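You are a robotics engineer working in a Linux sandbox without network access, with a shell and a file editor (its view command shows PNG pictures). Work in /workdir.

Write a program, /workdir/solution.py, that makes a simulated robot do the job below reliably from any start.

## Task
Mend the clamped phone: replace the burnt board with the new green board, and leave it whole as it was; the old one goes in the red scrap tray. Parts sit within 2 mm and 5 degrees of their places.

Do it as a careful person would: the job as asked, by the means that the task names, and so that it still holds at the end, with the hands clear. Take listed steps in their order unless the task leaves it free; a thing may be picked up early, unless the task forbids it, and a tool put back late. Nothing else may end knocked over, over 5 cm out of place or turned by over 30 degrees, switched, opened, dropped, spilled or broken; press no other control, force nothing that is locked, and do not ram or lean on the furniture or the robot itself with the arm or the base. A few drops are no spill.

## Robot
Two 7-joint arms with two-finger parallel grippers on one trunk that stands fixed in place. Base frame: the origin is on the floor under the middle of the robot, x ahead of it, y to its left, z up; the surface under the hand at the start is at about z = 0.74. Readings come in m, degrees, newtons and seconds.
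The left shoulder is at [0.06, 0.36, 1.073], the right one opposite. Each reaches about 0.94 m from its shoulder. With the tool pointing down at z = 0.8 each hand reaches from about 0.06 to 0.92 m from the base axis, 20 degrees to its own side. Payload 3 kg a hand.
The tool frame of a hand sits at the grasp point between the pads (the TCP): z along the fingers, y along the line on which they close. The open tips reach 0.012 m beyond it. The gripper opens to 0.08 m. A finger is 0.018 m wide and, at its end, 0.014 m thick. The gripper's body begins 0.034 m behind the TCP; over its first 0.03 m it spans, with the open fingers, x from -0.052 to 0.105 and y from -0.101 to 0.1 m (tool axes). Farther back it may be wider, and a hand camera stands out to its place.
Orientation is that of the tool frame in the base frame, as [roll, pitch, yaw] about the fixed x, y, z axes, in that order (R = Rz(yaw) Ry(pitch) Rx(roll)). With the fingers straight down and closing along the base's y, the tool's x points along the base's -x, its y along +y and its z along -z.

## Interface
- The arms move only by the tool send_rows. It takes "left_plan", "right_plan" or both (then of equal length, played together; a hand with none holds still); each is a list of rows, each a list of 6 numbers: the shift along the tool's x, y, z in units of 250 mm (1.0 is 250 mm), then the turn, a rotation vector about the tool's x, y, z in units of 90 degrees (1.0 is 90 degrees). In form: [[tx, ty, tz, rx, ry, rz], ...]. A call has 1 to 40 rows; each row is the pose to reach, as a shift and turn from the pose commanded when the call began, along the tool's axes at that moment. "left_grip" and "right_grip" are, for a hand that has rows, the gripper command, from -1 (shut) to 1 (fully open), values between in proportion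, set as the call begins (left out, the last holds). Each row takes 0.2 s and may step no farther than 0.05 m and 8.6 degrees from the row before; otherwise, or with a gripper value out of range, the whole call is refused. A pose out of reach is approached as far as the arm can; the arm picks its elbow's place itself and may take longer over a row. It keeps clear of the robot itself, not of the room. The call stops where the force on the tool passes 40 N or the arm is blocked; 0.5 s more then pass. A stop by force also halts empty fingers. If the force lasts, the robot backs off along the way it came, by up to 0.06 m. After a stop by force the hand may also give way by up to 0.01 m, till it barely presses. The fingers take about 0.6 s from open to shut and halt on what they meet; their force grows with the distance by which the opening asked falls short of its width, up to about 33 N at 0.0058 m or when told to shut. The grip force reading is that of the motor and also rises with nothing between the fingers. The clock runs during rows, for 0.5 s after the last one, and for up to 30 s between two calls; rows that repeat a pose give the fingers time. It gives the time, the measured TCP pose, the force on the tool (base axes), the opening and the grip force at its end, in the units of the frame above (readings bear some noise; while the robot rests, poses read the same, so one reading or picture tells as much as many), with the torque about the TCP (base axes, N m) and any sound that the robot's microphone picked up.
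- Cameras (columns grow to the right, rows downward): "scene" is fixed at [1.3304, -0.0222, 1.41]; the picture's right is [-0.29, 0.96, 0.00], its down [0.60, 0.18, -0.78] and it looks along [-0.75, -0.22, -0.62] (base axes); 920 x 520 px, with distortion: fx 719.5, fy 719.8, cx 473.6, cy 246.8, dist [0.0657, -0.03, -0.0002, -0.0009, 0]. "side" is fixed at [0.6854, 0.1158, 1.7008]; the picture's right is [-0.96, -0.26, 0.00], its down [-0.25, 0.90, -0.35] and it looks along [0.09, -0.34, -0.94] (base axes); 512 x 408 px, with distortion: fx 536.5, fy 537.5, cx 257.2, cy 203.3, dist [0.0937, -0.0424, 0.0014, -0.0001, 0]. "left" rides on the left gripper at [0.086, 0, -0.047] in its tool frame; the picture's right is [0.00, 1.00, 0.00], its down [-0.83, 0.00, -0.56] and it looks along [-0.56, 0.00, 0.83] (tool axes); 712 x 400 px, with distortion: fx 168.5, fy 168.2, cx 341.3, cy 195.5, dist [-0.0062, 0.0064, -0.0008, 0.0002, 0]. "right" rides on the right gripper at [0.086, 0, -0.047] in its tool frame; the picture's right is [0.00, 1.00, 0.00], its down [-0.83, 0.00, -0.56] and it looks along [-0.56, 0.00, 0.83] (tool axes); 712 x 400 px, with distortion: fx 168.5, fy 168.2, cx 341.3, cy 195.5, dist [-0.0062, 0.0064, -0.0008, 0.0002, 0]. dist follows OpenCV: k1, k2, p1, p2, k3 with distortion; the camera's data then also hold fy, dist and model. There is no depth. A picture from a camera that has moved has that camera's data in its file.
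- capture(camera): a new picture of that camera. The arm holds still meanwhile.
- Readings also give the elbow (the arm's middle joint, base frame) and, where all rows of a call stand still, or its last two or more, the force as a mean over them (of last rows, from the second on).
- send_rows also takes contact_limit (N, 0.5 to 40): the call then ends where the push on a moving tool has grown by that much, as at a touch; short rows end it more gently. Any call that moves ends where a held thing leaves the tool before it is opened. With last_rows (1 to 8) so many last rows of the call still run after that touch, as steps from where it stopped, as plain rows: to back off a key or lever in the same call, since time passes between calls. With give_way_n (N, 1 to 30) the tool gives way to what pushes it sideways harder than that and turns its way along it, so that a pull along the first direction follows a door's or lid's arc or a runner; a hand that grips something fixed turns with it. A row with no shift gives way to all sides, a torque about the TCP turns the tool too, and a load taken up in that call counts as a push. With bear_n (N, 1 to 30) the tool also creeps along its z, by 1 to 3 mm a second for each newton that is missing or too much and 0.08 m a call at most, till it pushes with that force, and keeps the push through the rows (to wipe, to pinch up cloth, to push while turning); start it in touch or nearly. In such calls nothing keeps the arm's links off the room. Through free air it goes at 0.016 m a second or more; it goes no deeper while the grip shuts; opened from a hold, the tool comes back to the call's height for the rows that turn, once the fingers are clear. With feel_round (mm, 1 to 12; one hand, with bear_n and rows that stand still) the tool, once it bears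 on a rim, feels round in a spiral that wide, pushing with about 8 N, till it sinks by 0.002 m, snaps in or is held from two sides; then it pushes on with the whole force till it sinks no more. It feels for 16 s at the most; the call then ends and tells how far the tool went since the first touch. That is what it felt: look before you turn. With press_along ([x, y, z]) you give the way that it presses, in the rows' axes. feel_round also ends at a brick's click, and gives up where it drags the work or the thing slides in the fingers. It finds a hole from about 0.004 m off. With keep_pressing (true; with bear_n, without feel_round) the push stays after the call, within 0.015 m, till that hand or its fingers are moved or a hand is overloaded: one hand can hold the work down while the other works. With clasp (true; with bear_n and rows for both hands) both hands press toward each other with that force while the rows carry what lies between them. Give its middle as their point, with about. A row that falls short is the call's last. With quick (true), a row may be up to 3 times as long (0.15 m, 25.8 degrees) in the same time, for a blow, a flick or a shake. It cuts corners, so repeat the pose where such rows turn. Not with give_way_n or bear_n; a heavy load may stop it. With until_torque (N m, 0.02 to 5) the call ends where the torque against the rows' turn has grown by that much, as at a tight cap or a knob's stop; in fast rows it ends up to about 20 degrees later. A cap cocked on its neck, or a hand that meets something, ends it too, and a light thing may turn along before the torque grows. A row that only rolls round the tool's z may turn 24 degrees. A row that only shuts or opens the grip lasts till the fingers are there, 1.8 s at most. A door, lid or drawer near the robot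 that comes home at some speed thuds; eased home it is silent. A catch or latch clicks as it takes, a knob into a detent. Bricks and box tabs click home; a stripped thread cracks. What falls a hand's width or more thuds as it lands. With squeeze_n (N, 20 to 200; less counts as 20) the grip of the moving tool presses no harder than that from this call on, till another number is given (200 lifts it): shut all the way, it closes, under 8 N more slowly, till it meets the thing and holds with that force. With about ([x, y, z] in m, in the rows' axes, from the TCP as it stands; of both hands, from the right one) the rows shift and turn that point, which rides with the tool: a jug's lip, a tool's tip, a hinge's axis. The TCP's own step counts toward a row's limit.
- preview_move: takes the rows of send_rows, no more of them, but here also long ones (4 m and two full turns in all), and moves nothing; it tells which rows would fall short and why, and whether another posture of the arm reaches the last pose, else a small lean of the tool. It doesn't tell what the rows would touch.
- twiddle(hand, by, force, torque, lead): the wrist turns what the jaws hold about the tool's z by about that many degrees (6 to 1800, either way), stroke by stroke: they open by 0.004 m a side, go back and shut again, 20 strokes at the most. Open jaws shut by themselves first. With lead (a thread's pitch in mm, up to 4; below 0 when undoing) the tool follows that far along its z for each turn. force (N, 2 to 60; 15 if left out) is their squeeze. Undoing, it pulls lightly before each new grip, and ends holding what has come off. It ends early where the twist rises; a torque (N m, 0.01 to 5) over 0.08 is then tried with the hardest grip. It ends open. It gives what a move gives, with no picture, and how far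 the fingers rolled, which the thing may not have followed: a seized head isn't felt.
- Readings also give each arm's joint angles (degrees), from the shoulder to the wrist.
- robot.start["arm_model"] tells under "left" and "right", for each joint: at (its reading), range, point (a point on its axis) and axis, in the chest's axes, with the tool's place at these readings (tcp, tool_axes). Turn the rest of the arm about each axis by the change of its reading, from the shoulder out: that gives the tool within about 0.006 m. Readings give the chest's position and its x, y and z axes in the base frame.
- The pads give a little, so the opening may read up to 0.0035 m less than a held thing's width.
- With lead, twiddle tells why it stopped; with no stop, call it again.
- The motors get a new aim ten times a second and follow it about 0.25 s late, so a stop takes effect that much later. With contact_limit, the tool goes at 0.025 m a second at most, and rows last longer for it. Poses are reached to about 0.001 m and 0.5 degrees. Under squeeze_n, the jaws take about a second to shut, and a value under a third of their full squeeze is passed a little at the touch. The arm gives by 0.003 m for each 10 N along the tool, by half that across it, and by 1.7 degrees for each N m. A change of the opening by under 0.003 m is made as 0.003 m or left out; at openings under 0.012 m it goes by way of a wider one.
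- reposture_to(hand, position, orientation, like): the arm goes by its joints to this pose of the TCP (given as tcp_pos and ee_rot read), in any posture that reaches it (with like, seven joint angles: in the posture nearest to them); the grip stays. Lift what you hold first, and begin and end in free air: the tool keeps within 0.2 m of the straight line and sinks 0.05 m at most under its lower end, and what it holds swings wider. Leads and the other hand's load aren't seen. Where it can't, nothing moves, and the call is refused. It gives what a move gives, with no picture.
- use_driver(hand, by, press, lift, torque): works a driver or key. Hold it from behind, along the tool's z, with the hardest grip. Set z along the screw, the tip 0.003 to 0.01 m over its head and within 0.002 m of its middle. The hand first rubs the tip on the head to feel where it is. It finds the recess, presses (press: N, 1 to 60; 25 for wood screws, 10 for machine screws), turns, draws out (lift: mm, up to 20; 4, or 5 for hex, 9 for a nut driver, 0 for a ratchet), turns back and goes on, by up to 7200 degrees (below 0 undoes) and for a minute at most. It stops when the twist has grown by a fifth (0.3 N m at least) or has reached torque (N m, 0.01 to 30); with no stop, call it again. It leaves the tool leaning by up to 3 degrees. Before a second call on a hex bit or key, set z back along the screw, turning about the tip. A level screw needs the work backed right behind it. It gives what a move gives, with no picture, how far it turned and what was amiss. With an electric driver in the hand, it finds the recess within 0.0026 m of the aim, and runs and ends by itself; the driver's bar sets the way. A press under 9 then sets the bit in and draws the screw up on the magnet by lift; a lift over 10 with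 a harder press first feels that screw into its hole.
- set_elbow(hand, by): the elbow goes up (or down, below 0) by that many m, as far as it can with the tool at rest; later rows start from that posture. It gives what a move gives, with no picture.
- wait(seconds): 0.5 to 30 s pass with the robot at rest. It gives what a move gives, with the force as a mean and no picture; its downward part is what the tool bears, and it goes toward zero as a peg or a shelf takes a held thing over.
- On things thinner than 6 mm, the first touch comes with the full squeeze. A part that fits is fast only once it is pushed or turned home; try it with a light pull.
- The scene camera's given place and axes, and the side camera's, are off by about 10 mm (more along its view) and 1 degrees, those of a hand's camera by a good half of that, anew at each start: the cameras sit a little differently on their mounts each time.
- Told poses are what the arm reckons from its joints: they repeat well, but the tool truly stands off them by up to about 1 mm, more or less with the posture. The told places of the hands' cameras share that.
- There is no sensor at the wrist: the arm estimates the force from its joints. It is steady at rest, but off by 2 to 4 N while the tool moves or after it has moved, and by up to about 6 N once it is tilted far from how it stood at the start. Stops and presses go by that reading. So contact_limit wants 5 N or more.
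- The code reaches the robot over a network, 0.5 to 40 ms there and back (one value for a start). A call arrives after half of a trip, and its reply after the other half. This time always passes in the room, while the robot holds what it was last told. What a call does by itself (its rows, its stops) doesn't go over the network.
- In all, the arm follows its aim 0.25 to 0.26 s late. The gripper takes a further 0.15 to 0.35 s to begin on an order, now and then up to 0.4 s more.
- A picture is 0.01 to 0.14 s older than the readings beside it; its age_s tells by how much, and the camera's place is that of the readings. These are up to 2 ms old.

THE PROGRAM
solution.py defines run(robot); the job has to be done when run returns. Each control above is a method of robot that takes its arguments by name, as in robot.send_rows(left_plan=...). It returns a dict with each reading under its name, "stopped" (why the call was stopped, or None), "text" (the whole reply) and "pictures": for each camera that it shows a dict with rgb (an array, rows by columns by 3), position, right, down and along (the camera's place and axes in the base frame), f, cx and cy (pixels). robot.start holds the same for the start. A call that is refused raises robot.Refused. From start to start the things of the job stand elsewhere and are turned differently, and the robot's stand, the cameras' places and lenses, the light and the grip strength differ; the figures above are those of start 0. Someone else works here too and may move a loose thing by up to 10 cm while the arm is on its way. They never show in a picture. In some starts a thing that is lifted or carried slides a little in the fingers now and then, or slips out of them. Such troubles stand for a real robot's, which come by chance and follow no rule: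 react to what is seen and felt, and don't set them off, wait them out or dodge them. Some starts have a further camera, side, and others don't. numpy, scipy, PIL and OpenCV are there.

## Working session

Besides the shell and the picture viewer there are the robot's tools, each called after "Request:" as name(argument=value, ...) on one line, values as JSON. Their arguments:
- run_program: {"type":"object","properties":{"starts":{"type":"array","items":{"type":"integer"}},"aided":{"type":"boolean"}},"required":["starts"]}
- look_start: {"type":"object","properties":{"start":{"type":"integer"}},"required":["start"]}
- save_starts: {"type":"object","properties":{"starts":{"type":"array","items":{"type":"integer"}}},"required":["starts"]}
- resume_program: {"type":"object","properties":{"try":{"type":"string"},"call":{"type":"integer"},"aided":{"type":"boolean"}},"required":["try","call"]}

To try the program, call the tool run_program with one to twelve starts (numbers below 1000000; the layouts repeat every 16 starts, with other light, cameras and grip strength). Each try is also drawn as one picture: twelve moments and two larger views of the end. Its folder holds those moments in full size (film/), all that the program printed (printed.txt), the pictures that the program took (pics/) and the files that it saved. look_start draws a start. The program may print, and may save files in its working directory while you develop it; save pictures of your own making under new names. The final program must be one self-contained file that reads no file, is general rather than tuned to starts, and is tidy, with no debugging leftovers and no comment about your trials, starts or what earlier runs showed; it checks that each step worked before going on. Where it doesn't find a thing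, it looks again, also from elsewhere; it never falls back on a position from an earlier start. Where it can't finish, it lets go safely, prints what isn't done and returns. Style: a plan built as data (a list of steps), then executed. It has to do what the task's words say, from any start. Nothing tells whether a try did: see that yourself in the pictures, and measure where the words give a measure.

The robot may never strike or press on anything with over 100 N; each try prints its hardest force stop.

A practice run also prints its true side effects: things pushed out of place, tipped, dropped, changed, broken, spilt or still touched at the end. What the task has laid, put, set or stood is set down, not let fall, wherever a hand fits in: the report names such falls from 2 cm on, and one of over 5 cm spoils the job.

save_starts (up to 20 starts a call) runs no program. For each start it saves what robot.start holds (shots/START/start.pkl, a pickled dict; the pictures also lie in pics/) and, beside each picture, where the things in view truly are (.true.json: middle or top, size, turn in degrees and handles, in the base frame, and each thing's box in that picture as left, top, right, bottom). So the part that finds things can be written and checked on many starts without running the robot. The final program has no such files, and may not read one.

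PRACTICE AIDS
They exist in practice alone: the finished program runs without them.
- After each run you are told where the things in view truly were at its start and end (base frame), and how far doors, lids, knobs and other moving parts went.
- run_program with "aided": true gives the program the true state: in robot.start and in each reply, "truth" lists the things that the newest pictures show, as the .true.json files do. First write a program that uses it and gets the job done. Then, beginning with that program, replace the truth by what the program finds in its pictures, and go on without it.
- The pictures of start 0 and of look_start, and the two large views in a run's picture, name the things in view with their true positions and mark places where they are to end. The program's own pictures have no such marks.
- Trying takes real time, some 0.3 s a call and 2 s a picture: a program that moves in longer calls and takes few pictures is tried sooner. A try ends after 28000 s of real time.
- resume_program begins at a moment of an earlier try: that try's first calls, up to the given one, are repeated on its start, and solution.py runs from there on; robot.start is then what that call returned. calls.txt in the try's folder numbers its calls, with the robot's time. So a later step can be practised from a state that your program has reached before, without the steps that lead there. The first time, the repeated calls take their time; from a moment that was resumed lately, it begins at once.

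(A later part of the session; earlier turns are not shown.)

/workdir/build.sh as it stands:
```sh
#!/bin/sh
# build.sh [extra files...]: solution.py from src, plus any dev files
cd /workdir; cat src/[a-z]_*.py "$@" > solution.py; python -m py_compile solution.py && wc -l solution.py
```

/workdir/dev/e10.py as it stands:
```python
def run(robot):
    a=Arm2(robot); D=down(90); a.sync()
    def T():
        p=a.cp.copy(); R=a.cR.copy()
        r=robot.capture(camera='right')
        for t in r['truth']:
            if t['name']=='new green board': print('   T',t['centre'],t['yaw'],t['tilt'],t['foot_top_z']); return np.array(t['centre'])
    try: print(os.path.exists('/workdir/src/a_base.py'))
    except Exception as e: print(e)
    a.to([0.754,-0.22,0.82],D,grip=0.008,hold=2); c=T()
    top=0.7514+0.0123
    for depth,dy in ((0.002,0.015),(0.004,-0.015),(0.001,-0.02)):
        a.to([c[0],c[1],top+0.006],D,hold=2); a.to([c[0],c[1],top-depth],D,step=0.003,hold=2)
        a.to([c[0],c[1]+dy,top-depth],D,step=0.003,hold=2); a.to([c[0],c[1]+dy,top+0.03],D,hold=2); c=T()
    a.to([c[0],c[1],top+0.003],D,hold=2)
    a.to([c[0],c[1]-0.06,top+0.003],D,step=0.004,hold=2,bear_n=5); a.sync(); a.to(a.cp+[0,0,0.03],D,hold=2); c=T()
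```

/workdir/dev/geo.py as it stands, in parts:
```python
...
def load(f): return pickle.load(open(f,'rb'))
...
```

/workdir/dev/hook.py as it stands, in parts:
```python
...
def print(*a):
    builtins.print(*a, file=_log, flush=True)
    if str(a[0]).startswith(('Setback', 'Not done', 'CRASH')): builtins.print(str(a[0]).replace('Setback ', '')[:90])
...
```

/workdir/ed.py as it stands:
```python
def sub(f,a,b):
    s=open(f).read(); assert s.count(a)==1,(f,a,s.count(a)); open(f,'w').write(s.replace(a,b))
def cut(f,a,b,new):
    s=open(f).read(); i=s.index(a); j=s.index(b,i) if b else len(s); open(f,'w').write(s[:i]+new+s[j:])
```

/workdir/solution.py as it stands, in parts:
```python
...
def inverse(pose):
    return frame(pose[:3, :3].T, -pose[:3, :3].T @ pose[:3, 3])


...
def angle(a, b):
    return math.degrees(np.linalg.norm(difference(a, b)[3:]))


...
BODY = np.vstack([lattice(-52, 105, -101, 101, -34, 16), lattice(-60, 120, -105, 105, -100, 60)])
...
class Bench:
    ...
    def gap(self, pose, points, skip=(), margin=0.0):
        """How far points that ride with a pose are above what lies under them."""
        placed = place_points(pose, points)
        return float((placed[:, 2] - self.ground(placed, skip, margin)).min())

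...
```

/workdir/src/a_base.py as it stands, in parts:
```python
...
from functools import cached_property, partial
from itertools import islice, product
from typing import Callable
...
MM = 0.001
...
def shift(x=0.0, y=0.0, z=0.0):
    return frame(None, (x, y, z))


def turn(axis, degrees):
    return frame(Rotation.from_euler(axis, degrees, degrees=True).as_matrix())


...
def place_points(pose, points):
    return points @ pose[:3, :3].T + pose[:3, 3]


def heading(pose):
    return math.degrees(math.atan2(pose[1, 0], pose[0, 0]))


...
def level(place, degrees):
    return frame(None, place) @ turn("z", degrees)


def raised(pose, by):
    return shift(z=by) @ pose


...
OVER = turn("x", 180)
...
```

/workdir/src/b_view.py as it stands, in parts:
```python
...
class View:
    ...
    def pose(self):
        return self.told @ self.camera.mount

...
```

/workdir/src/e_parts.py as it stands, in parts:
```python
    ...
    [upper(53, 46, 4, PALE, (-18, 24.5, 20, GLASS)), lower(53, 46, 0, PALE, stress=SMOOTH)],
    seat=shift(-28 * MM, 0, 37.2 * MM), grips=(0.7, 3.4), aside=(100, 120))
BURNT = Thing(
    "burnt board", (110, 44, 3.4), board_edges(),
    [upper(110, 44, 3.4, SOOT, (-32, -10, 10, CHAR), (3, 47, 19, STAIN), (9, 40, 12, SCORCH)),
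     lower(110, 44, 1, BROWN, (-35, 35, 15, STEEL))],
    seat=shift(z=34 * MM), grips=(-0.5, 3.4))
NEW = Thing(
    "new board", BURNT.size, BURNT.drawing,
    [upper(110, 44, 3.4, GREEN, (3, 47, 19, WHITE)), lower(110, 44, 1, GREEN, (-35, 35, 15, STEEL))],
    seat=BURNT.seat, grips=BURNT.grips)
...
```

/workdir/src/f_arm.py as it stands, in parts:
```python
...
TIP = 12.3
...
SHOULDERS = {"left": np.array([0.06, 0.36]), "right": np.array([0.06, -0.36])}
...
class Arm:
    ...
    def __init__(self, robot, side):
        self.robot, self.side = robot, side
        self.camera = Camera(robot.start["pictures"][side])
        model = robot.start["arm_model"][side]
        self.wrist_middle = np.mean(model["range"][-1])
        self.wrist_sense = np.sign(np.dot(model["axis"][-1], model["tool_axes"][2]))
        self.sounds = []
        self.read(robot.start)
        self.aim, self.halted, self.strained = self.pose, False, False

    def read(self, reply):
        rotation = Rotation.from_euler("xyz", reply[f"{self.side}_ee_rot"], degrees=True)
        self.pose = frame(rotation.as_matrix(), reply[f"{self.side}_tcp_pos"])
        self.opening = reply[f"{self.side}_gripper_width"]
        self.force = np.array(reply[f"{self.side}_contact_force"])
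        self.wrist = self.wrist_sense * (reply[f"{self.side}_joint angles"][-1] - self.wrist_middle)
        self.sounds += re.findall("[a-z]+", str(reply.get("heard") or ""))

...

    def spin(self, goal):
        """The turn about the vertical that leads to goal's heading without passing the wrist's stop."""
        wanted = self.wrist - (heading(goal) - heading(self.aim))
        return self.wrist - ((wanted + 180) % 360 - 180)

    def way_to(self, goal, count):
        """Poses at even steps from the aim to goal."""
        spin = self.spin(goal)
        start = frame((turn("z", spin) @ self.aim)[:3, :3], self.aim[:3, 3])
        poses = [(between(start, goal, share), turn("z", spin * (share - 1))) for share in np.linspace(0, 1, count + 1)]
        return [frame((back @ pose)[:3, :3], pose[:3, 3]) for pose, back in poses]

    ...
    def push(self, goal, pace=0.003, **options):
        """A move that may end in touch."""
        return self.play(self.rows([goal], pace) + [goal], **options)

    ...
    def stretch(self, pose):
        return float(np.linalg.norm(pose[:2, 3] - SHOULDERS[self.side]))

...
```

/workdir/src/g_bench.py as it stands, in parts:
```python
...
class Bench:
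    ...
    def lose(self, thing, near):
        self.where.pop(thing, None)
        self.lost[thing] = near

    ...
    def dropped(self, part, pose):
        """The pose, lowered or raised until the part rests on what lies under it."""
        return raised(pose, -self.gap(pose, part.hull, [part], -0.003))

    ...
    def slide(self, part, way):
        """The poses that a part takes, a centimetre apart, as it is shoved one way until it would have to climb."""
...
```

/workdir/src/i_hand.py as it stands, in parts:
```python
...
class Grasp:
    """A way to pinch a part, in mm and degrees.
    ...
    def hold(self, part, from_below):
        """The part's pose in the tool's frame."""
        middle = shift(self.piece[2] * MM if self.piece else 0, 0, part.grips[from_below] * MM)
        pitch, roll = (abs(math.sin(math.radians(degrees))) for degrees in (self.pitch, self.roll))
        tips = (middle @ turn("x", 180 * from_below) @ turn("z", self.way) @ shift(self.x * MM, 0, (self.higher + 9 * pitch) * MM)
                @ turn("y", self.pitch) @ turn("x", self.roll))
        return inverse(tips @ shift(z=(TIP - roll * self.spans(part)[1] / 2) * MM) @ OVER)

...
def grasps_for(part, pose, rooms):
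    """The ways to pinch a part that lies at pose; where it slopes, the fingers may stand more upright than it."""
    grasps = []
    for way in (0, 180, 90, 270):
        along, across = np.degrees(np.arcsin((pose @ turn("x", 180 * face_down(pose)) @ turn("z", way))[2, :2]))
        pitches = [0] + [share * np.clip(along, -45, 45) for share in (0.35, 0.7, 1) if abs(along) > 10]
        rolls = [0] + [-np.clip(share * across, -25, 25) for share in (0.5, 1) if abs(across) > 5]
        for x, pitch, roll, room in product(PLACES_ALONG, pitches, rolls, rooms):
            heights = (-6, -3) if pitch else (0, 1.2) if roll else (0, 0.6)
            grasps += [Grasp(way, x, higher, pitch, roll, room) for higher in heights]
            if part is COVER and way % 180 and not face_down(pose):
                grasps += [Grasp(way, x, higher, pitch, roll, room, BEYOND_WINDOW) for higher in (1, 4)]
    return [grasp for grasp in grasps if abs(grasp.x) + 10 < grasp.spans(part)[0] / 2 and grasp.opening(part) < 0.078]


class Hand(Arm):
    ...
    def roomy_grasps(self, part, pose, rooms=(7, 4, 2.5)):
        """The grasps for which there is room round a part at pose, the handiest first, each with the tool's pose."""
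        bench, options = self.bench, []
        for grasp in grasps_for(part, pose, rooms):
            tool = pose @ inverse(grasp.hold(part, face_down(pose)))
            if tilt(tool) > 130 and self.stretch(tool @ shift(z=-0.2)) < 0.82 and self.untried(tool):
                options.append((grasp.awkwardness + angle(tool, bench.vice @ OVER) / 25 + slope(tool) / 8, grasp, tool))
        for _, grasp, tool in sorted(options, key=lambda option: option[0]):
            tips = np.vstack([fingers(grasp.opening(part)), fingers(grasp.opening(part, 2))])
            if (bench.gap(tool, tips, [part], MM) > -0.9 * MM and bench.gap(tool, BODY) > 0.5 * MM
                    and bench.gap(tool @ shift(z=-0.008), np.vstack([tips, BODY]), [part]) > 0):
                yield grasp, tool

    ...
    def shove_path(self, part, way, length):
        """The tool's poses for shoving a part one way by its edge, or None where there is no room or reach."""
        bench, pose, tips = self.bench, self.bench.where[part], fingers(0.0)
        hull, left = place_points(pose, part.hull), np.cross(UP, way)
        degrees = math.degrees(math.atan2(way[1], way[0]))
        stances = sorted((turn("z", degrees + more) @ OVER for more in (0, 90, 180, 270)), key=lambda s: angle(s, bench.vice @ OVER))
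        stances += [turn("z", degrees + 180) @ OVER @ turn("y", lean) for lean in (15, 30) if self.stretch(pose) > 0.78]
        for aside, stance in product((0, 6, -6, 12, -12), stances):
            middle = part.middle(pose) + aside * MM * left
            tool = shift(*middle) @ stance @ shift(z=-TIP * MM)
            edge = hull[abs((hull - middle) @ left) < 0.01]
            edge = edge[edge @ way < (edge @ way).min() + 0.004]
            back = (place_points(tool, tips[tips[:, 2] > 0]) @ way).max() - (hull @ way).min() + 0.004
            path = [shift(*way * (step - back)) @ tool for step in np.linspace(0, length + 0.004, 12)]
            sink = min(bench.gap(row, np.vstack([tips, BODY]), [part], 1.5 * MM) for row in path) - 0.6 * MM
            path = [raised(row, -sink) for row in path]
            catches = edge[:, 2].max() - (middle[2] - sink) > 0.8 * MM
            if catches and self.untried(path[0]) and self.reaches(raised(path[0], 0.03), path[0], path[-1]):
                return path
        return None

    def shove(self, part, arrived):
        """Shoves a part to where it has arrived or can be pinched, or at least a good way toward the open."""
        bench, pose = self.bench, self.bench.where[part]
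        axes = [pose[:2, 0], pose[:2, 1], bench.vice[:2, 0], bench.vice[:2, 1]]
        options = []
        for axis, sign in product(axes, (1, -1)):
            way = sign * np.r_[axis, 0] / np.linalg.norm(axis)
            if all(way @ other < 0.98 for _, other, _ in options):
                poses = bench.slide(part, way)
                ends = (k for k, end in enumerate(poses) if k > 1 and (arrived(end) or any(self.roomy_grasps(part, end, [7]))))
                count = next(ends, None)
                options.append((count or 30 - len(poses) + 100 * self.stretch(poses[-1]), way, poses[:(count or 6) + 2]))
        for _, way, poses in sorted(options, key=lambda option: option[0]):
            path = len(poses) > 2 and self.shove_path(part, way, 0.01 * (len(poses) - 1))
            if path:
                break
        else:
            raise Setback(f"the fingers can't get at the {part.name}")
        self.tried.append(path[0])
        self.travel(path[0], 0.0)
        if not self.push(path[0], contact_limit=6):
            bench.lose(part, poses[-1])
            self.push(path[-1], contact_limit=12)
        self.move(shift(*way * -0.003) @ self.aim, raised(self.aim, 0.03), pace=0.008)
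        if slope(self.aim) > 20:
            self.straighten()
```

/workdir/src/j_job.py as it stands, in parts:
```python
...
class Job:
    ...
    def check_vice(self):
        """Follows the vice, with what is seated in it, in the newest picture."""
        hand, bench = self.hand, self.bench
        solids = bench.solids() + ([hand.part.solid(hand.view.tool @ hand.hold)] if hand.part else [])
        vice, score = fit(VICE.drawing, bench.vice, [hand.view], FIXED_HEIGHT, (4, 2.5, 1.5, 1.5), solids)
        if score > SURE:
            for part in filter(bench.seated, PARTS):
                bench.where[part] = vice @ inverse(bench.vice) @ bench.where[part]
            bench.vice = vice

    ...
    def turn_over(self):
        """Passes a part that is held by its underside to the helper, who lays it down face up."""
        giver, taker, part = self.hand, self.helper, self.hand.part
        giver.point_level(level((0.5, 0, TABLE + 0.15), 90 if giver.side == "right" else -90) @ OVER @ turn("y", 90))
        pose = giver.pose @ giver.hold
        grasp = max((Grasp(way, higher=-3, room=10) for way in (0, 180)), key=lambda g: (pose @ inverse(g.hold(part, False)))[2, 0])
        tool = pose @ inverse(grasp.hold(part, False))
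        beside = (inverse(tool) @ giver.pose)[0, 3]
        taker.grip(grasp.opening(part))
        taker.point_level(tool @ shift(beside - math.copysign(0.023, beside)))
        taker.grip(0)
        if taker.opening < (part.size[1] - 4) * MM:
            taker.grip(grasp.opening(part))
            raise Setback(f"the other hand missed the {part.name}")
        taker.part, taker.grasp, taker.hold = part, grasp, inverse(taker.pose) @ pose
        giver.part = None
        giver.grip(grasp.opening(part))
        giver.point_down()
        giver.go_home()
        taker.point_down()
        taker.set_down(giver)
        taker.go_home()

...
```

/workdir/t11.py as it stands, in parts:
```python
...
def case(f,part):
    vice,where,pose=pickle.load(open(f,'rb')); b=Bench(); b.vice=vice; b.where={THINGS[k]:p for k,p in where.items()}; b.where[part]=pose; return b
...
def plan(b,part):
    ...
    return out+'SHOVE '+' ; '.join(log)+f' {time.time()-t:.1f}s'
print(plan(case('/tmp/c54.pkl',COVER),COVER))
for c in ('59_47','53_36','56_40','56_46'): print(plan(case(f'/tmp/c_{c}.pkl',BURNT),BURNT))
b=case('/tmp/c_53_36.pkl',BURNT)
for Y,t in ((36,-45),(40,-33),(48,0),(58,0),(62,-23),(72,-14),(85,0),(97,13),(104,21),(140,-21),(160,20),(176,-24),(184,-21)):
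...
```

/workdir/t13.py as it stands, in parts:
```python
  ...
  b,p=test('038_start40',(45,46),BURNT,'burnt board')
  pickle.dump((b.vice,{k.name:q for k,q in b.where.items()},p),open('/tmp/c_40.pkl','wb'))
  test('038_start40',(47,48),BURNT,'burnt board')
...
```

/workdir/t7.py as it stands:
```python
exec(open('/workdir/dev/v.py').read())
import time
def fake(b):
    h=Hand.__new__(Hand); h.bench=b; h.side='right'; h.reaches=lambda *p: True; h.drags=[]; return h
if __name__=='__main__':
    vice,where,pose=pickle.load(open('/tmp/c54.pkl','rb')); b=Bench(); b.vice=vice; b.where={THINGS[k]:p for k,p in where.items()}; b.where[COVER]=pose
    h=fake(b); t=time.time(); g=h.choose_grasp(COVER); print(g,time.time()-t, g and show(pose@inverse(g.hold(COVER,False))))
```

```bash
cd /workdir && python - <<'EOF'
exec(open('ed.py').read())
sub('src/a_base.py','from itertools import islice, product','from itertools import islice, product, takewhile')
sub('src/a_base.py','''def heading(pose):''','''def wrapped(degrees):
    return (degrees + 180) % 360 - 180


def heading(pose):''')
sub('src/f_arm.py','''        self.aim, self.halted, self.strained = self.pose, False, False
''','''        self.aim, self.halted, self.strained = self.pose, False, False
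        self.wrist_zero = self.wrist - self.bearing(self.pose) + heading(self.pose)
''')
cut('src/f_arm.py','    def spin(self, goal):','    def way_to(','''    def bearing(self, pose):
        x, y = pose[:2, 3] - SHOULDERS[self.side]
        return math.degrees(math.atan2(y, x))

    def spin(self, goal):
        """The turn about the vertical that leads to goal's heading without passing the wrist's stop."""
        now, wanted = (wrapped(self.wrist_zero + self.bearing(pose) - heading(pose)) for pose in (self.aim, goal))
        now = self.wrist + wrapped(now - self.wrist)
        return now - wanted + self.bearing(goal) - self.bearing(self.aim)

''')
sub('src/i_hand.py','''(-6, -3) if pitch else (0, 1.2) if roll else (0, 0.6)''','''(-6, -3) if pitch else (0, 0.6)''')
sub('src/i_hand.py','''        stances += [turn("z", degrees + 180) @ OVER @ turn("y", lean) for lean in (15, 30) if self.stretch(pose) > 0.78]
        for aside, stance in product((0, 6, -6, 12, -12), stances):
            middle = part.middle(pose) + aside * MM * left
            tool = shift(*middle) @ stance @ shift(z=-TIP * MM)''','''        for lean, aside, stance in product((0, 15, 30), (0, 6, -6, 12, -12), stances):
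            middle = part.middle(pose) + aside * MM * left
            tool = shift(*middle) @ turn("y", -lean) @ stance @ shift(z=-TIP * MM)''')
sub('src/i_hand.py','''            catches = edge[:, 2].max() - (middle[2] - sink) > 0.8 * MM
            if catches and''','''            catches = edge[:, 2].max() - place_points(path[0], tips)[:, 2].min() > 0.8 * MM
            if catches and (lean == 0 or self.stretch(path[0]) > 0.78) and''')
sub('src/i_hand.py','''                poses = bench.slide(part, way)
''','''                poses = list(takewhile(lambda end: self.stretch(end) < farthest, bench.slide(part, way)))
''')
sub('src/i_hand.py','''        options = []
        for axis, sign''','''        options, farthest = [], max(0.78, self.stretch(pose) + 0.003)
        for axis, sign''')
sub('src/i_hand.py','''        if not self.push(path[0], contact_limit=6):
            bench.lose(part, poses[-1])
            self.push(path[-1], contact_limit=12)
''','''        lift = self.pose[2, 3] - path[0][2, 3] + 0.5 * MM if self.push(path[0], contact_limit=6) else 0.0
        if lift < 1.5 * MM:
            bench.lose(part, poses[-1])
            self.push(raised(path[-1], max(lift, 0.0)), contact_limit=12)
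''')
sub('src/e_parts.py','aside=(100, 120)','aside=(100, 150)')
EOF
sed -n '/def shove_path/,$p' src/i_hand.py; python - <<'EOF'
import pickle
d=pickle.load(open('/workdir/shots/0/start.pkl','rb'))
for s in ('left','right'): print(s,d['arm_model'][s]['range'][-1])
EOF
```

```text
    def shove_path(self, part, way, length):
        """The tool's poses for shoving a part one way by its edge, or None where there is no room or reach."""
        bench, pose, tips = self.bench, self.bench.where[part], fingers(0.0)
        hull, left = place_points(pose, part.hull), np.cross(UP, way)
        degrees = math.degrees(math.atan2(way[1], way[0]))
        stances = sorted((turn("z", degrees + more) @ OVER for more in (0, 90, 180, 270)), key=lambda s: angle(s, bench.vice @ OVER))
        for lean, aside, stance in product((0, 15, 30), (0, 6, -6, 12, -12), stances):
            middle = part.middle(pose) + aside * MM * left
            tool = shift(*middle) @ turn("y", -lean) @ stance @ shift(z=-TIP * MM)
            edge = hull[abs((hull - middle) @ left) < 0.01]
            edge = edge[edge @ way < (edge @ way).min() + 0.004]
            back = (place_points(tool, tips[tips[:, 2] > 0]) @ way).max() - (hull @ way).min() + 0.004
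            path = [shift(*way * (step - back)) @ tool for step in np.linspace(0, length + 0.004, 12)]
            sink = min(bench.gap(row, np.vstack([tips, BODY]), [part], 1.5 * MM) for row in path) - 0.6 * MM
            path = [raised(row, -sink) for row in path]
            catches = edge[:, 2].max() - place_points(path[0], tips)[:, 2].min() > 0.8 * MM
            if catches and (lean == 0 or self.stretch(path[0]) > 0.78) and self.untried(path[0]) and self.reaches(raised(path[0], 0.03), path[0], path[-1]):
                return path
        return None

    def shove(self, part, arrived):
        """Shoves a part to where it has arrived or can be pinched, or at least a good way toward the open."""
        bench, pose = self.bench, self.bench.where[part]
        axes = [pose[:2, 0], pose[:2, 1], bench.vice[:2, 0], bench.vice[:2, 1]]
        options, farthest = [], max(0.78, self.stretch(pose) + 0.003)
        for axis, sign in product(axes, (1, -1)):
            way = sign * np.r_[axis, 0] / np.linalg.norm(axis)
            if all(way @ other < 0.98 for _, other, _ in options):
                poses = list(takewhile(lambda end: self.stretch(end) < farthest, bench.slide(part, way)))
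                ends = (k for k, end in enumerate(poses) if k > 1 and (arrived(end) or any(self.roomy_grasps(part, end, [7]))))
                count = next(ends, None)
                options.append((count or 30 - len(poses) + 100 * self.stretch(poses[-1]), way, poses[:(count or 6) + 2]))
        for _, way, poses in sorted(options, key=lambda option: option[0]):
            path = len(poses) > 2 and self.shove_path(part, way, 0.01 * (len(poses) - 1))
            if path:
                break
        else:
            raise Setback(f"the fingers can't get at the {part.name}")
        self.tried.append(path[0])
        self.travel(path[0], 0.0)
        lift = self.pose[2, 3] - path[0][2, 3] + 0.5 * MM if self.push(path[0], contact_limit=6) else 0.0
        if lift < 1.5 * MM:
            bench.lose(part, poses[-1])
            self.push(raised(path[-1], max(lift, 0.0)), contact_limit=12)
        self.move(shift(*way * -0.003) @ self.aim, raised(self.aim, 0.03), pace=0.008)
        if slope(self.aim) > 20:
            self.straighten()
left [-209.0, 119.0]
right [-209.0, 119.0]
```

```bash
cd /workdir && python - <<'EOF'
exec(open('ed.py').read())
sub('src/i_hand.py','''        for lean, aside, stance in product((0, 15, 30), (0, 6, -6, 12, -12), stances):''','''        leans = (0, 15, 30) if self.stretch(shift(*way * -0.08) @ pose) > 0.78 else (0,)
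        for lean, aside, stance in product(leans, (0, 6, -6, 12, -12), stances):''')
sub('src/i_hand.py','''if catches and (lean == 0 or self.stretch(path[0]) > 0.78) and self.untried''','''if catches and self.untried''')
EOF
cat > t14.py <<'EOF'
src=open('/workdir/t11.py').read(); exec(src[:src.index("print(plan(case('/tmp/c54")])
def reach(*ps): return all(np.linalg.norm((p@shift(z=-0.2))[:2,3]-SHOULDERS['right'])<0.805 for p in ps)
_f=fake
def fake(b): h=_f(b); h.reaches=reach; return h
for x,y,h in ((803,-312,163),(803,-312,180),(836,-320,90+90),(907,-342,-17),(850,-90,180),(900,-200,90),(870,-100,120)):
    b=case('/tmp/c_53_36.pkl',BURNT); del b.where[NEW],b.where[BURNT]
    p=level((x*MM,y*MM,.76),h); b.where[NEW]=b.dropped(NEW,p); print(plan(b,NEW))
print(plan(case('/tmp/c_40.pkl',BURNT),BURNT))
EOF
python t14.py | cut -c1-260; python t11.py | cut -c1-200
```

```text
new board [ 803.  -312.   747.8] h163.00 t0.00 SHOVE [-29.   9.] [ 869.29 -333.24  764.43] h73.55 t165.00 1.4s
new board [ 803.  -312.   747.8] h180.00 t0.00 SHOVE [-70.   0.] [ 872.34 -318.    763.91] h90.00 t165.00 1.6s
new board [ 836.   -320.    747.81] h180.00 t0.00 SHOVE [-70.   0.] None ; [ -0. -30.] None ; the fingers can't get at the new board 2.5s
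new board [ 907.  -342.   748.4] h-17.00 t0.00 SHOVE [-124.   38.] None ; [-70.   0.] None ; [ 0. 20.] None ; the fingers can't get at the new board 3.3s
new board [850.  -90.  747.8] h180.00 t0.00 SHOVE [-50.   0.] None ; the fingers can't get at the new board 0.9s
new board [ 900. -200.  757.] h90.00 t0.00 SHOVE [ -0. -70.] None ; the fingers can't get at the new board 0.9s
new board [ 870. -100.  757.] h120.00 t0.00 SHOVE [-35.  61.] [ 892.93 -169.23  773.31] h30.87 t165.00 0.7s
burnt board [ 775.53 -196.8   758.87] h91.96 t158.08 SHOVE [-40.  -1.] None ; [  2. -70.] [ 773.84 -128.77  770.1 ] h91.96 t180.00 2.9s
front cover [ 808.5  -183.77  774.91] h78.43 t41.43 GRASP way=90.0 x=8.0 higher=4.0 pitch=-41.4 room=7.0 PIECE tool t0
burnt board [ 681.91 -204.46  759.56] h90.16 t27.06 SHOVE [-0. 30.] [ 682.88 -277.56  774.13] h0.16 t180.00 0.7s
burnt board [ 788.53 -204.49  757.69] h89.92 t0.00 SHOVE [ -0. -50.] [ 788.62 -136.49  772.4 ] h89.92 t180.00 0.6s
burnt board [ 748.56 -202.73  753.85] h89.96 t21.28 SHOVE [ -0. -60.] [ 749.22 -129.7   765.29] h179.96 t180.00 2.1s
burnt board [ 759.16 -149.54  749.69] h89.71 t9.20 SHOVE [ 0. 60.] [ 759.09 -217.6   761.3 ] h89.71 t180.00 1.0s
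36 new board [ 800.03 -203.2   769.02] h89.96 t45.00 SHOVE [ 0. 50.] [ 798.78 -271.2   790.7 ] h89.96 t180.00 1.3s
36 burnt board [ 800.03 -203.2   769.02] h89.96 t45.00 SHOVE [ 0. 50.] [ 798.78 -271.2   790.7 ] h89.96 t180.00 1.3s
40 new board [ 796.03 -203.2   761.62] h89.96 t33.00 SHOVE [ -0. -50.] [ 795.17 -130.2   769.9 ] h179.96 t180.00 1.4s
40 burnt board [ 796.03 -203.2   761.62] h89.96 t33.00 SHOVE [ -0. -50.] [ 795.17 -130.2   769.9 ] h179.96 t180.00 1.4s
48 new board [ 788.03 -203.19  777.8 ] h89.96 t0.00 SHOVE [ -0. -50.] [ 788.09 -135.19  769.9 ] h89.96 t180.00 0.6s
48 burnt board [ 788.03 -203.19  777.8 ] h89.96 t0.00 SHOVE [ -0. -50.] [ 788.09 -135.19  769.9 ] h89.96 t180.00 0.6s
58 new board [ 778.03 -203.19  757.  ] h89.96 t0.00 SHOVE [ 0. 50.] [ 777.98 -271.19  769.9 ] h89.96 t180.00 0.5s
58 burnt board [ 778.03 -203.19  757.  ] h89.96 t0.00 SHOVE [ 0. 50.] [ 777.98 -271.19  769.9 ] h89.96 t180.00 0.5s
62 new board [ 774.03 -203.18  751.79] h89.96 t23.00 SHOVE [ -0. -60.] [ 779.42 -135.19  769.9 ] h89.96 t180.00 2.1s
62 burnt board [ 774.03 -203.18  751.79] h89.96 t23.00 SHOVE [ -0. -60.] [ 779.42 -135.19  769.9 ] h89.96 t180.00 2.0s
72 new board [ 764.03 -203.18  748.27] h89.96 t14.00 SHOVE [ -0. -60.] [ 763.68 -135.18  760.7 ] h89.96 t180.00 2.0s
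72 burnt board [ 764.03 -203.18  748.27] h89.96 t14.00 SHOVE [ -0. -60.] [ 763.68 -135.18  760.7 ] h89.96 t180.00 2.0s
85 new board [ 751.03 -203.17  747.8 ] h89.96 t0.00 SHOVE [ -0. -60.] [ 751.09 -130.17  760.7 ] h179.96 t180.00 0.4s
85 burnt board [ 751.03 -203.17  762.48] h89.96 t0.00 GRASP room=7.0 tool t0
97 new board [ 739.03 -203.16  747.87] h89.96 t13.00 SHOVE [-20.   0.] None ; [ -0. -60.] [ 751.47 -130.17  760.7 ] h179.96 t180.00 2.2s
97 burnt board [ 739.03 -203.16  755.85] h89.96 t13.00 SHOVE [-30.   0.] None ; [ 0. 60.] [ 727.36 -271.15  774.42] h89.96 t180.00 1.8s
104 new board [ 732.03 -203.15  751.01] h89.96 t21.00 SHOVE [ 0. 30.] [ 726.59 -271.15  768.7 ] h89.96 t180.00 0.7s
104 burnt board [ 732.03 -203.15  758.49] h89.96 t21.00 SHOVE [ 0. 30.] [ 732.59 -271.15  773.4 ] h89.96 t180.00 0.9s
140 burnt board [ 696.03 -203.12  758.52] h89.96 t21.00 SHOVE [30. -0.] None ; [ 0. 60.] [ 695.37 -271.12  775.09] h89.96 t180.00 1.6s
160 burnt board [ 676.03 -203.11  766.27] h89.96 t20.00 SHOVE [ 0. 30.] [ 676.56 -271.11  779.7 ] h89.96 t180.00 0.6s
176 burnt board [ 660.03 -203.1   757.26] h89.96 t24.00 SHOVE [-30.   0.] [ 698.13 -203.12  779.7 ] h89.96 t180.00 0.4s
184 burnt board [ 652.03 -203.09  756.02] h89.96 t21.00 SHOVE [-30.   0.] None ; the fingers can't get at the burnt board 0.6s
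```

```bash
cd /workdir && ./build.sh dev/hook.py dev/drops.py
```

```text
1800 solution.py
```

Request:
run_program(starts=[47,50,51,1,2,3,4], aided=true)

```text
start 47: the program ran to its end; ended at 1158 s after 511 calls; force stops 0; side effects: none; picture: runs/041_start47/film.png
truly, at the start (base frame, m): new green board middle [0.714, -0.203, 0.758], turned 180.0 degrees; small screen middle [0.836, -0.231, 0.787], turned -180.0 degrees; keypad middle [0.836, -0.176, 0.789], turned 180.0 degrees; rear shell middle [0.836, -0.203, 0.781], turned -180.0 degrees; front cover middle [0.836, -0.203, 0.785], turned -180.0 degrees; scrap top [0.631, -0.203, 0.752], turned 180.0 degrees; red scrap tray middle [0.631, -0.203, 0.757], turned 180.0 degrees; repair leaflet middle [0.836, -0.48, 0.873], turned 180.0 degrees
truly, at the end (base frame, m): new green board middle [0.836, -0.203, 0.784], turned -180.0 degrees; small screen middle [0.837, -0.231, 0.787], turned -180.0 degrees; keypad middle [0.836, -0.175, 0.789], turned -180.0 degrees; rear shell middle [0.836, -0.203, 0.781], turned -180.0 degrees; front cover middle [0.836, -0.203, 0.785], turned -180.0 degrees; burnt board middle [0.63, -0.202, 0.754], turned -180.0 degrees; scrap top [0.631, -0.203, 0.752], turned -180.0 degrees; red scrap tray middle [0.631, -0.203, 0.757], turned -180.0 degrees; repair leaflet middle [0.836, -0.48, 0.873], turned 180.0 degrees; phone vice middle [0.836, -0.203, 0.762], turned -180.0 degrees; repair job board middle [0.836, -0.213, 0.748], turned -180.0 degrees
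(take the cover off): dropped front cover
(take the screen out): dropped screen
(put the burnt board in the scrap tray): dropped burnt board
(fit the new board): the arm stopped: stopped in row 5 (right hand): the held thing left t
(fit the new board): the fingers missed the new board
(fit the new board): dropped new board
(put the cover on): dropped front cover

start 50: the program ran to its end; ended at 743 s after 406 calls; force stops 0; side effects: none; picture: runs/041_start50/film.png
truly, at the start (base frame, m): new green board middle [0.714, -0.203, 0.758], turned 180.0 degrees; small screen middle [0.836, -0.231, 0.787], turned -180.0 degrees; keypad middle [0.836, -0.176, 0.789], turned 180.0 degrees; rear shell middle [0.836, -0.203, 0.781], turned -180.0 degrees; front cover middle [0.836, -0.203, 0.785], turned -180.0 degrees; scrap top [0.631, -0.203, 0.752], turned 180.0 degrees; repair leaflet middle [0.824, -0.477, 0.873], turned -180.0 degrees; red scrap tray middle [0.631, -0.203, 0.757], turned 180.0 degrees
truly, at the end (base frame, m): new green board middle [0.837, -0.203, 0.784], turned 180.0 degrees; small screen middle [0.837, -0.231, 0.787], turned 180.0 degrees; keypad middle [0.837, -0.175, 0.789], turned 180.0 degrees; rear shell middle [0.837, -0.203, 0.781], turned -180.0 degrees; front cover middle [0.837, -0.203, 0.785], turned 180.0 degrees; burnt board middle [0.632, -0.203, 0.754], turned -180.0 degrees; scrap top [0.631, -0.203, 0.752], turned -180.0 degrees; red scrap tray middle [0.631, -0.203, 0.757], turned -180.0 degrees; repair leaflet middle [0.824, -0.477, 0.873], turned -180.0 degrees; phone vice middle [0.837, -0.203, 0.762], turned -180.0 degrees; repair job board middle [0.836, -0.213, 0.748], turned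 180.0 degrees
(take the cover off): dropped front cover
(take the cover off): dropped front cover
(take the keypad out): dropped keypad
(take the keypad out): the arm stopped: stopped in row 6 (right hand): the held thing left
(take the keypad out): dropped keypad
(put the burnt board in the scrap tray): dropped burnt board

start 51: the program ran to its end; ended at 834 s after 468 calls; force stops 0; side effects: none; picture: runs/041_start51/film.png
truly, at the start (base frame, m): new green board middle [0.714, -0.203, 0.758], turned -180.0 degrees; small screen middle [0.836, -0.231, 0.787], turned -180.0 degrees; keypad middle [0.836, -0.175, 0.789], turned -180.0 degrees; rear shell middle [0.836, -0.203, 0.781], turned -180.0 degrees; front cover middle [0.836, -0.203, 0.785], turned -180.0 degrees; scrap top [0.631, -0.203, 0.752], turned -180.0 degrees; repair leaflet middle [0.828, -0.484, 0.873], turned -180.0 degrees; red scrap tray middle [0.631, -0.203, 0.757], turned -180.0 degrees
truly, at the end (base frame, m): new green board middle [0.836, -0.202, 0.784], turned -180.0 degrees; small screen middle [0.836, -0.231, 0.787], turned -180.0 degrees; keypad middle [0.836, -0.176, 0.789], turned -180.0 degrees; rear shell middle [0.836, -0.203, 0.781], turned -180.0 degrees; front cover middle [0.836, -0.203, 0.785], turned 180.0 degrees; burnt board middle [0.631, -0.2, 0.754], turned 180.0 degrees; scrap top [0.631, -0.203, 0.752], turned -180.0 degrees; red scrap tray middle [0.631, -0.203, 0.757], turned -180.0 degrees; repair leaflet middle [0.828, -0.484, 0.873], turned -180.0 degrees; phone vice middle [0.836, -0.203, 0.762], turned -180.0 degrees; repair job board middle [0.836, -0.213, 0.748], turned -180.0 degrees
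(fit the new board): dropped new board
(fit the new board): dropped new board
(fit the screen): dropped screen
(fit the screen): the arm stopped: stopped in row 13 (right hand): the held thing left the
(put the cover on): dropped front cover
(put the cover on): dropped front cover
(put the cover on): the fingers missed the front cover

start 1: the program ran to its end; ended at 919 s after 462 calls; force stops 0; side effects: none; picture: runs/041_start1/film.png
truly, at the start (base frame, m): new green board middle [0.714, -0.203, 0.758], turned 180.0 degrees; small screen middle [0.836, -0.231, 0.787], turned -180.0 degrees; keypad middle [0.836, -0.176, 0.789], turned 180.0 degrees; rear shell middle [0.836, -0.203, 0.781], turned -180.0 degrees; front cover middle [0.836, -0.203, 0.785], turned -180.0 degrees; scrap top [0.631, -0.203, 0.752], turned 180.0 degrees; red scrap tray middle [0.631, -0.203, 0.757], turned 180.0 degrees; repair leaflet middle [0.864, -0.482, 0.873], turned 180.0 degrees
truly, at the end (base frame, m): new green board middle [0.836, -0.203, 0.784], turned -180.0 degrees; small screen middle [0.836, -0.231, 0.787], turned -180.0 degrees; keypad middle [0.836, -0.175, 0.789], turned -180.0 degrees; rear shell middle [0.836, -0.203, 0.781], turned -180.0 degrees; front cover middle [0.836, -0.203, 0.785], turned -180.0 degrees; burnt board middle [0.629, -0.201, 0.754], turned 180.0 degrees; scrap top [0.631, -0.203, 0.752], turned -180.0 degrees; red scrap tray middle [0.631, -0.203, 0.757], turned -180.0 degrees; repair leaflet middle [0.864, -0.482, 0.873], turned 180.0 degrees; phone vice middle [0.836, -0.203, 0.762], turned -180.0 degrees; repair job board middle [0.836, -0.213, 0.748], turned 180.0 degrees
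(take the cover off): dropped front cover
(fit the new board): dropped new board
(fit the new board): dropped new board
(fit the screen): dropped screen
(fit the screen): dropped screen

start 2: the program ran to its end; ended at 462 s after 294 calls; force stops 0; side effects: none; picture: runs/041_start2/film.png
truly, at the start (base frame, m): new green board middle [0.714, -0.203, 0.758], turned -180.0 degrees; small screen middle [0.836, -0.231, 0.787], turned -180.0 degrees; keypad middle [0.836, -0.175, 0.789], turned -180.0 degrees; rear shell middle [0.836, -0.203, 0.781], turned -180.0 degrees; front cover middle [0.836, -0.203, 0.785], turned -180.0 degrees; scrap top [0.631, -0.203, 0.752], turned -180.0 degrees; red scrap tray middle [0.631, -0.203, 0.757], turned -180.0 degrees; repair leaflet middle [0.825, -0.477, 0.873], turned -180.0 degrees
truly, at the end (base frame, m): new green board middle [0.836, -0.202, 0.784], turned -180.0 degrees; small screen middle [0.836, -0.23, 0.787], turned 180.0 degrees; keypad middle [0.836, -0.175, 0.789], turned -180.0 degrees; rear shell middle [0.836, -0.203, 0.781], turned -180.0 degrees; front cover middle [0.836, -0.203, 0.785], turned -180.0 degrees; burnt board middle [0.631, -0.201, 0.754], turned -180.0 degrees; scrap top [0.631, -0.203, 0.752], turned -180.0 degrees; red scrap tray middle [0.631, -0.203, 0.757], turned -180.0 degrees; repair leaflet middle [0.825, -0.477, 0.873], turned -180.0 degrees; phone vice middle [0.836, -0.203, 0.762], turned -180.0 degrees; repair job board middle [0.836, -0.213, 0.748], turned -180.0 degrees
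(take the cover off): dropped front cover
(take the cover off): dropped front cover
(take the keypad out): the arm stopped: stopped in row 11 (right hand): the held thing lef

start 3: the program ran to its end; ended at 629 s after 384 calls; force stops 0; side effects: none; picture: runs/041_start3/film.png
truly, at the start (base frame, m): new green board middle [0.714, -0.203, 0.758], turned -180.0 degrees; small screen middle [0.836, -0.231, 0.787], turned -180.0 degrees; keypad middle [0.836, -0.175, 0.789], turned -180.0 degrees; rear shell middle [0.836, -0.203, 0.781], turned -180.0 degrees; front cover middle [0.836, -0.203, 0.785], turned -180.0 degrees; scrap top [0.631, -0.203, 0.752], turned -180.0 degrees; red scrap tray middle [0.631, -0.203, 0.757], turned -180.0 degrees
truly, at the end (base frame, m): new green board middle [0.836, -0.202, 0.784], turned 180.0 degrees; small screen middle [0.836, -0.23, 0.787], turned -180.0 degrees; keypad middle [0.836, -0.175, 0.789], turned 180.0 degrees; rear shell middle [0.836, -0.203, 0.781], turned -180.0 degrees; front cover middle [0.836, -0.203, 0.785], turned 180.0 degrees; burnt board middle [0.63, -0.202, 0.754], turned 179.0 degrees; scrap top [0.63, -0.203, 0.752], turned 179.0 degrees; red scrap tray middle [0.63, -0.203, 0.757], turned 179.0 degrees; repair leaflet middle [0.828, -0.484, 0.873], turned -180.0 degrees; phone vice middle [0.836, -0.203, 0.762], turned -180.0 degrees; repair job board middle [0.836, -0.213, 0.748], turned -180.0 degrees
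(take the keypad out): dropped keypad
(take the keypad out): dropped keypad
(take the screen out): dropped screen
(take the screen out): dropped screen
(put the burnt board in the scrap tray): dropped burnt board

start 4: the program ran to its end; ended at 579 s after 365 calls; force stops 0; side effects: none; picture: runs/041_start4/film.png
truly, at the start (base frame, m): new green board middle [0.714, -0.203, 0.758], turned -180.0 degrees; small screen middle [0.836, -0.231, 0.787], turned -180.0 degrees; keypad middle [0.836, -0.175, 0.789], turned -180.0 degrees; rear shell middle [0.836, -0.203, 0.781], turned -180.0 degrees; front cover middle [0.836, -0.203, 0.785], turned -180.0 degrees; scrap top [0.618, -0.197, 0.752], turned -170.0 degrees; red scrap tray middle [0.618, -0.197, 0.757], turned -170.0 degrees
truly, at the end (base frame, m): new green board middle [0.836, -0.203, 0.784], turned -180.0 degrees; small screen middle [0.836, -0.231, 0.787], turned -180.0 degrees; keypad middle [0.836, -0.175, 0.789], turned -180.0 degrees; rear shell middle [0.836, -0.203, 0.781], turned -180.0 degrees; front cover middle [0.836, -0.203, 0.785], turned -180.0 degrees; burnt board middle [0.618, -0.196, 0.754], turned -171.0 degrees; scrap top [0.618, -0.197, 0.752], turned -170.0 degrees; red scrap tray middle [0.618, -0.197, 0.757], turned -170.0 degrees; repair leaflet middle [0.83, -0.476, 0.873], turned 178.0 degrees; phone vice middle [0.836, -0.203, 0.762], turned -180.0 degrees; repair job board middle [0.836, -0.213, 0.748], turned -180.0 degrees
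(fit the keypad): dropped keypad
(fit the keypad): the arm stopped: stopped in row 3 (right hand): the held thing left the 
(fit the keypad): the fingers missed the keypad
(fit the keypad): the fingers missed the keypad
```

```bash
cd /workdir; for s in 4 51 47; do echo "== $s"; python - <<EOF
import re
L=open('runs/041_start$s/log.txt').read().split('\n')
for i,l in enumerate(L):
    if 'fingers missed' in l:
        j=max(k for k in range(i) if 'GRASP' in L[k]); m=max(k for k in range(j) if 'measure' in L[k])
        print(re.sub(r' foot \[[^]]*\]','',L[m])[:150]); print(L[j])
        for x in L[j+1:i]:
            if 'play' in x: print(re.sub(r' j \[.*','',x)[:140])
EOF
done
```

```text
== 4
   measure keypad 2 [777.9 -117.5 755.9 h86.9 t15.1] 0.91 m 0.54  TRUE [0.777, -0.116, 0.759] h88 t15
 GRASP keypad x=-8.0 higher=0.6 room=4.0
    play r 6 to [772.3 -123.3 798.6 h86.9 t164.9] e -0.3 0.3 -0.5 0.1 -0.1 0.0 F [ 0.3 -0.2  0.1] w 0.0536
    play r 4 to [772.6 -123.7 776.9 h87.0 t165.0] e -0.0 -0.5 0.1 -0.1 0.2 0.1 F [-0.5 -0.2  0.4] w 0.0536
    play r 5 to [774.9 -124.7 767.7 h87.0 t165.0] e 0.0 0.8 -2.8 0.2 0.3 0.0 F [-2.6 -1.   6. ] w 0.0539
    play r 2 to [774.1 -124.4 770.6 h87.0 t165.0] e -0.0 0.8 -0.0 0.0 0.2 0.1 F [-0.9 -0.5  1.9] w 0.0536
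    play r 1 to [774.1 -124.4 770.6 h87.0 t165.0] e 0.1 0.5 -0.1 0.0 0.2 -0.0 F [-0.6 -0.2  1.1] w 0.0406
    play r 1 to [774.1 -124.4 770.6 h87.0 t165.0] e 0.1 0.5 -0.2 0.0 0.2 -0.0 F [-0.3 -0.2  1.3] w 0.0546
    play r 7 to [770.6 -122.8 785.1 h87.0 t165.0] e -0.5 0.5 0.3 0.0 0.2 -0.0 F [ 0.6 -0.6 -0.6] w 0.0546
   measure keypad 2 [776.4 -117.4 755.4 h86.1 t14.5] 0.94 m 0.58  TRUE [0.775, -0.116, 0.759] h87 t14
 GRASP keypad roll=6.8 room=7.0
    play r 6 to [774.3 -115.8 792.1 h86.1 t171.7] e -0.1 0.2 -0.4 -0.0 -0.1 0.2 F [ 0.7 -0.3  0.3] w 0.0601
    play r 4 to [774.4 -115.9 773.2 h86.1 t171.9] e 0.2 -0.2 0.3 -0.1 -0.2 0.2 F [ 0.8 -0.4  0.5] w 0.0601
    play r 5 to [775.5 -116.8 763.8 h86.1 t171.9] e 0.3 0.9 -2.3 -0.2 0.2 -0.2 F [1.  0.1 5.2] w 0.0598
    play r 2 to [775.2 -116.6 766.2 h86.1 t171.9] e -0.1 0.1 -0.2 -0.0 0.1 -0.2 F [-0.1  0.   1.7] w 0.0601
    play r 1 to [775.2 -116.6 766.2 h86.1 t171.9] e -0.2 0.6 -1.4 -0.0 0.2 -0.2 F [ 1.1 -2.   3.8] w 0.04
    play r 1 to [775.2 -116.6 766.2 h86.1 t171.9] e -0.3 0.5 -1.3 -0.0 0.1 -0.2 F [ 0.3 -0.7  0. ] w 0.0601
    play r 6 to [773.5 -115.2 781.1 h86.1 t171.9] e 0.5 -0.4 -0.1 -0.0 0.1 -0.2 F [ 0.4 -0.5 -2. ] w 0.0601
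== 51
   measure front cover 2 [812.6 -192.8 778.3 h81.8 t50.0] 0.85 m 0.47  TRUE [0.808, -0.192, 0.782] h82 t51
 GRASP front cover way=90.0 x=-8.0 higher=4.0 pitch=-45.0 room=7.0 PIECE
    play r 17 to [813.7 -139.5 821.7 h171.7 t174.9] e -0.2 0.4 0.3 -0.0 -0.1 0.0 F [-1.6 -1.   1.3] w 0.0274
    play r 3 to [813.7 -139.2 813.6 h171.7 t174.9] e 0.1 0.3 0.2 0.0 -0.0 0.1 F [-0.2 -0.9  1.7] w 0.0274
    play r 5 to [814.6 -139.2 804.1 h171.7 t174.9] e -0.2 0.4 -6.2 0.2 -0.3 0.2 F [-1.5 -0.5  3.3] w 0.0274
    play r 6 to [812.9 -138.7 825.2 h171.5 t174.6] e -0.4 0.4 0.6 -0.1 0.0 0.0 F [-1.  -2.1  1.4] w 0.0274
== 47
   measure new board 2 [734.0 -204.3 752.8 h86.7 t16.8] 0.93 m 0.74  TRUE [0.735, -0.204, 0.755] h86 t17
 GRASP new board x=-43.0 higher=0.6 roll=-16.8 room=7.0
    play r 49 to [731.6 -247.1 786.2 h86.7 t179.2] e 0.1 0.2 0.4 -0.0 0.2 -0.0 F [ 1.2 -1.   0.1] w 0.0561
    play r 4 to [731.6 -247.2 767.4 h86.7 t179.2] e -0.1 -0.5 0.0 -0.1 0.2 -0.0 F [ 1.3 -0.7 -0.1] w 0.0561
    play r 5 to [731.5 -247.3 757.9 h86.7 t179.2] e 0.0 0.8 -2.5 -0.2 -0.1 -0.0 F [ 1.9 -0.5  5.4] w 0.0558
    play r 2 to [731.5 -247.3 760.6 h86.7 t179.2] e -0.2 -0.1 0.1 -0.0 -0.1 -0.0 F [-0.1 -1.6  0.1] w 0.0558
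    play r 1 to [731.5 -247.3 760.6 h86.7 t179.2] e -0.2 -0.2 -0.1 -0.0 -0.1 -0.0 F [-0.1 -1.7 -0.5] w 0.0165
    play r 1 to [731.3 -247.5 760.7 h86.7 t179.1] e 0.1 -0.0 -0.2 -0.1 0.0 -0.0 F [-0.3 -1.6 -0.5] w 0.0558
    play r 6 to [731.3 -247.3 775.7 h86.7 t179.1] e -0.2 0.1 -0.1 -0.1 0.0 -0.0 F [ 0.6 -0.1 -2.6] w 0.0558
```

```bash
cd /workdir && python - <<'EOF'
exec(open('ed.py').read())
sub('src/i_hand.py','''            if (bench.gap(tool, tips, [part], MM) > -0.9 * MM and bench.gap(tool, BODY) > 0.5 * MM''','''            if (bench.gap(tool, tips, [part], MM) > (0.3 if grasp.roll else -0.9) * MM and bench.gap(tool, BODY) > 0.5 * MM''')
EOF
./build.sh && cat > lint.py <<'EOF'
import ast,re,collections
s=open('/workdir/solution.py').read(); t=ast.parse(s)
words=collections.Counter(re.findall(r'[A-Za-z_]\w*',s))
names=[]
for n in ast.walk(t):
    if isinstance(n,(ast.FunctionDef,ast.ClassDef)): names.append(n.name)
    elif isinstance(n,ast.alias): names.append((n.asname or n.name))
    elif isinstance(n,ast.Name) and isinstance(n.ctx,ast.Store): names.append(n.id)
    elif isinstance(n,ast.Attribute) and isinstance(n.ctx,ast.Store): names.append(n.attr)
print('used once:',sorted({n for n in names if words[n]<2}))
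for f in ast.walk(t):
    if isinstance(f,ast.FunctionDef):
        st={n.id for n in ast.walk(f) if isinstance(n,ast.Name) and isinstance(n.ctx,ast.Store)}|{a.arg for a in f.args.args}
        ld={n.id for n in ast.walk(f) if isinstance(n,ast.Name) and isinstance(n.ctx,ast.Load)}
        u=st-ld-{'_','self'}
        if u: print(f.name,'unused',u)
for i,l in enumerate(s.split('\n'),1):
    if len(l)>130: print(i,len(l),l.strip()[:70])
print(re.findall(r'.*(?:open\(|pickle|truth|debug|trial|TODO).*',s))
EOF
python lint.py
```

```text
1712 solution.py
used once: ['__add__', '__getitem__', 'run']
1317 133 stances = sorted((turn("z", degrees + more) @ OVER for more in (0, 90,
1545 132 grasp = max((Grasp(way, higher=-3, room=10) for way in (0, 180)), key=
[]
```

```bash
cd /workdir && python - <<'EOF'
exec(open('ed.py').read())
sub('src/i_hand.py','''        stances = sorted((turn("z", degrees + more) @ OVER for more in (0, 90, 180, 270)), key=lambda s: angle(s, bench.vice @ OVER))
''','''        stances = [turn("z", degrees + more) @ OVER for more in (0, 90, 180, 270)]
        stances.sort(key=lambda stance: angle(stance, bench.vice @ OVER))
''')
sub('src/j_job.py','''        grasp = max((Grasp(way, higher=-3, room=10) for way in (0, 180)), key=lambda g: (pose @ inverse(g.hold(part, False)))[2, 0])
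''','''        grasps = [Grasp(way, higher=-3, room=10) for way in (0, 180)]
        grasp = max(grasps, key=lambda grasp: (pose @ inverse(grasp.hold(part, False)))[2, 0])
''')
sub('src/j_job.py','''        hand, bench = self.hand, self.bench
        places = [bench.lost[thing]]''','''        hand, bench = self.hand, self.bench
        places = [bench.lost[thing]]''')
EOF
./build.sh && python lint.py && head -16 solution.py && rm -rf old/src4 && cp -r src old/src4 && cp solution.py old/solution_v4.py
```

```text
1714 solution.py
used once: ['__add__', '__getitem__', 'run']
[]
import math
import re
from contextlib import suppress
from dataclasses import dataclass, field
from functools import cached_property, partial
from itertools import islice, product, takewhile
from typing import Callable

import cv2
import numpy as np
from scipy.optimize import least_squares
from scipy.spatial.transform import Rotation

MM = 0.001
UP = np.array([0.0, 0.0, 1.0])
```

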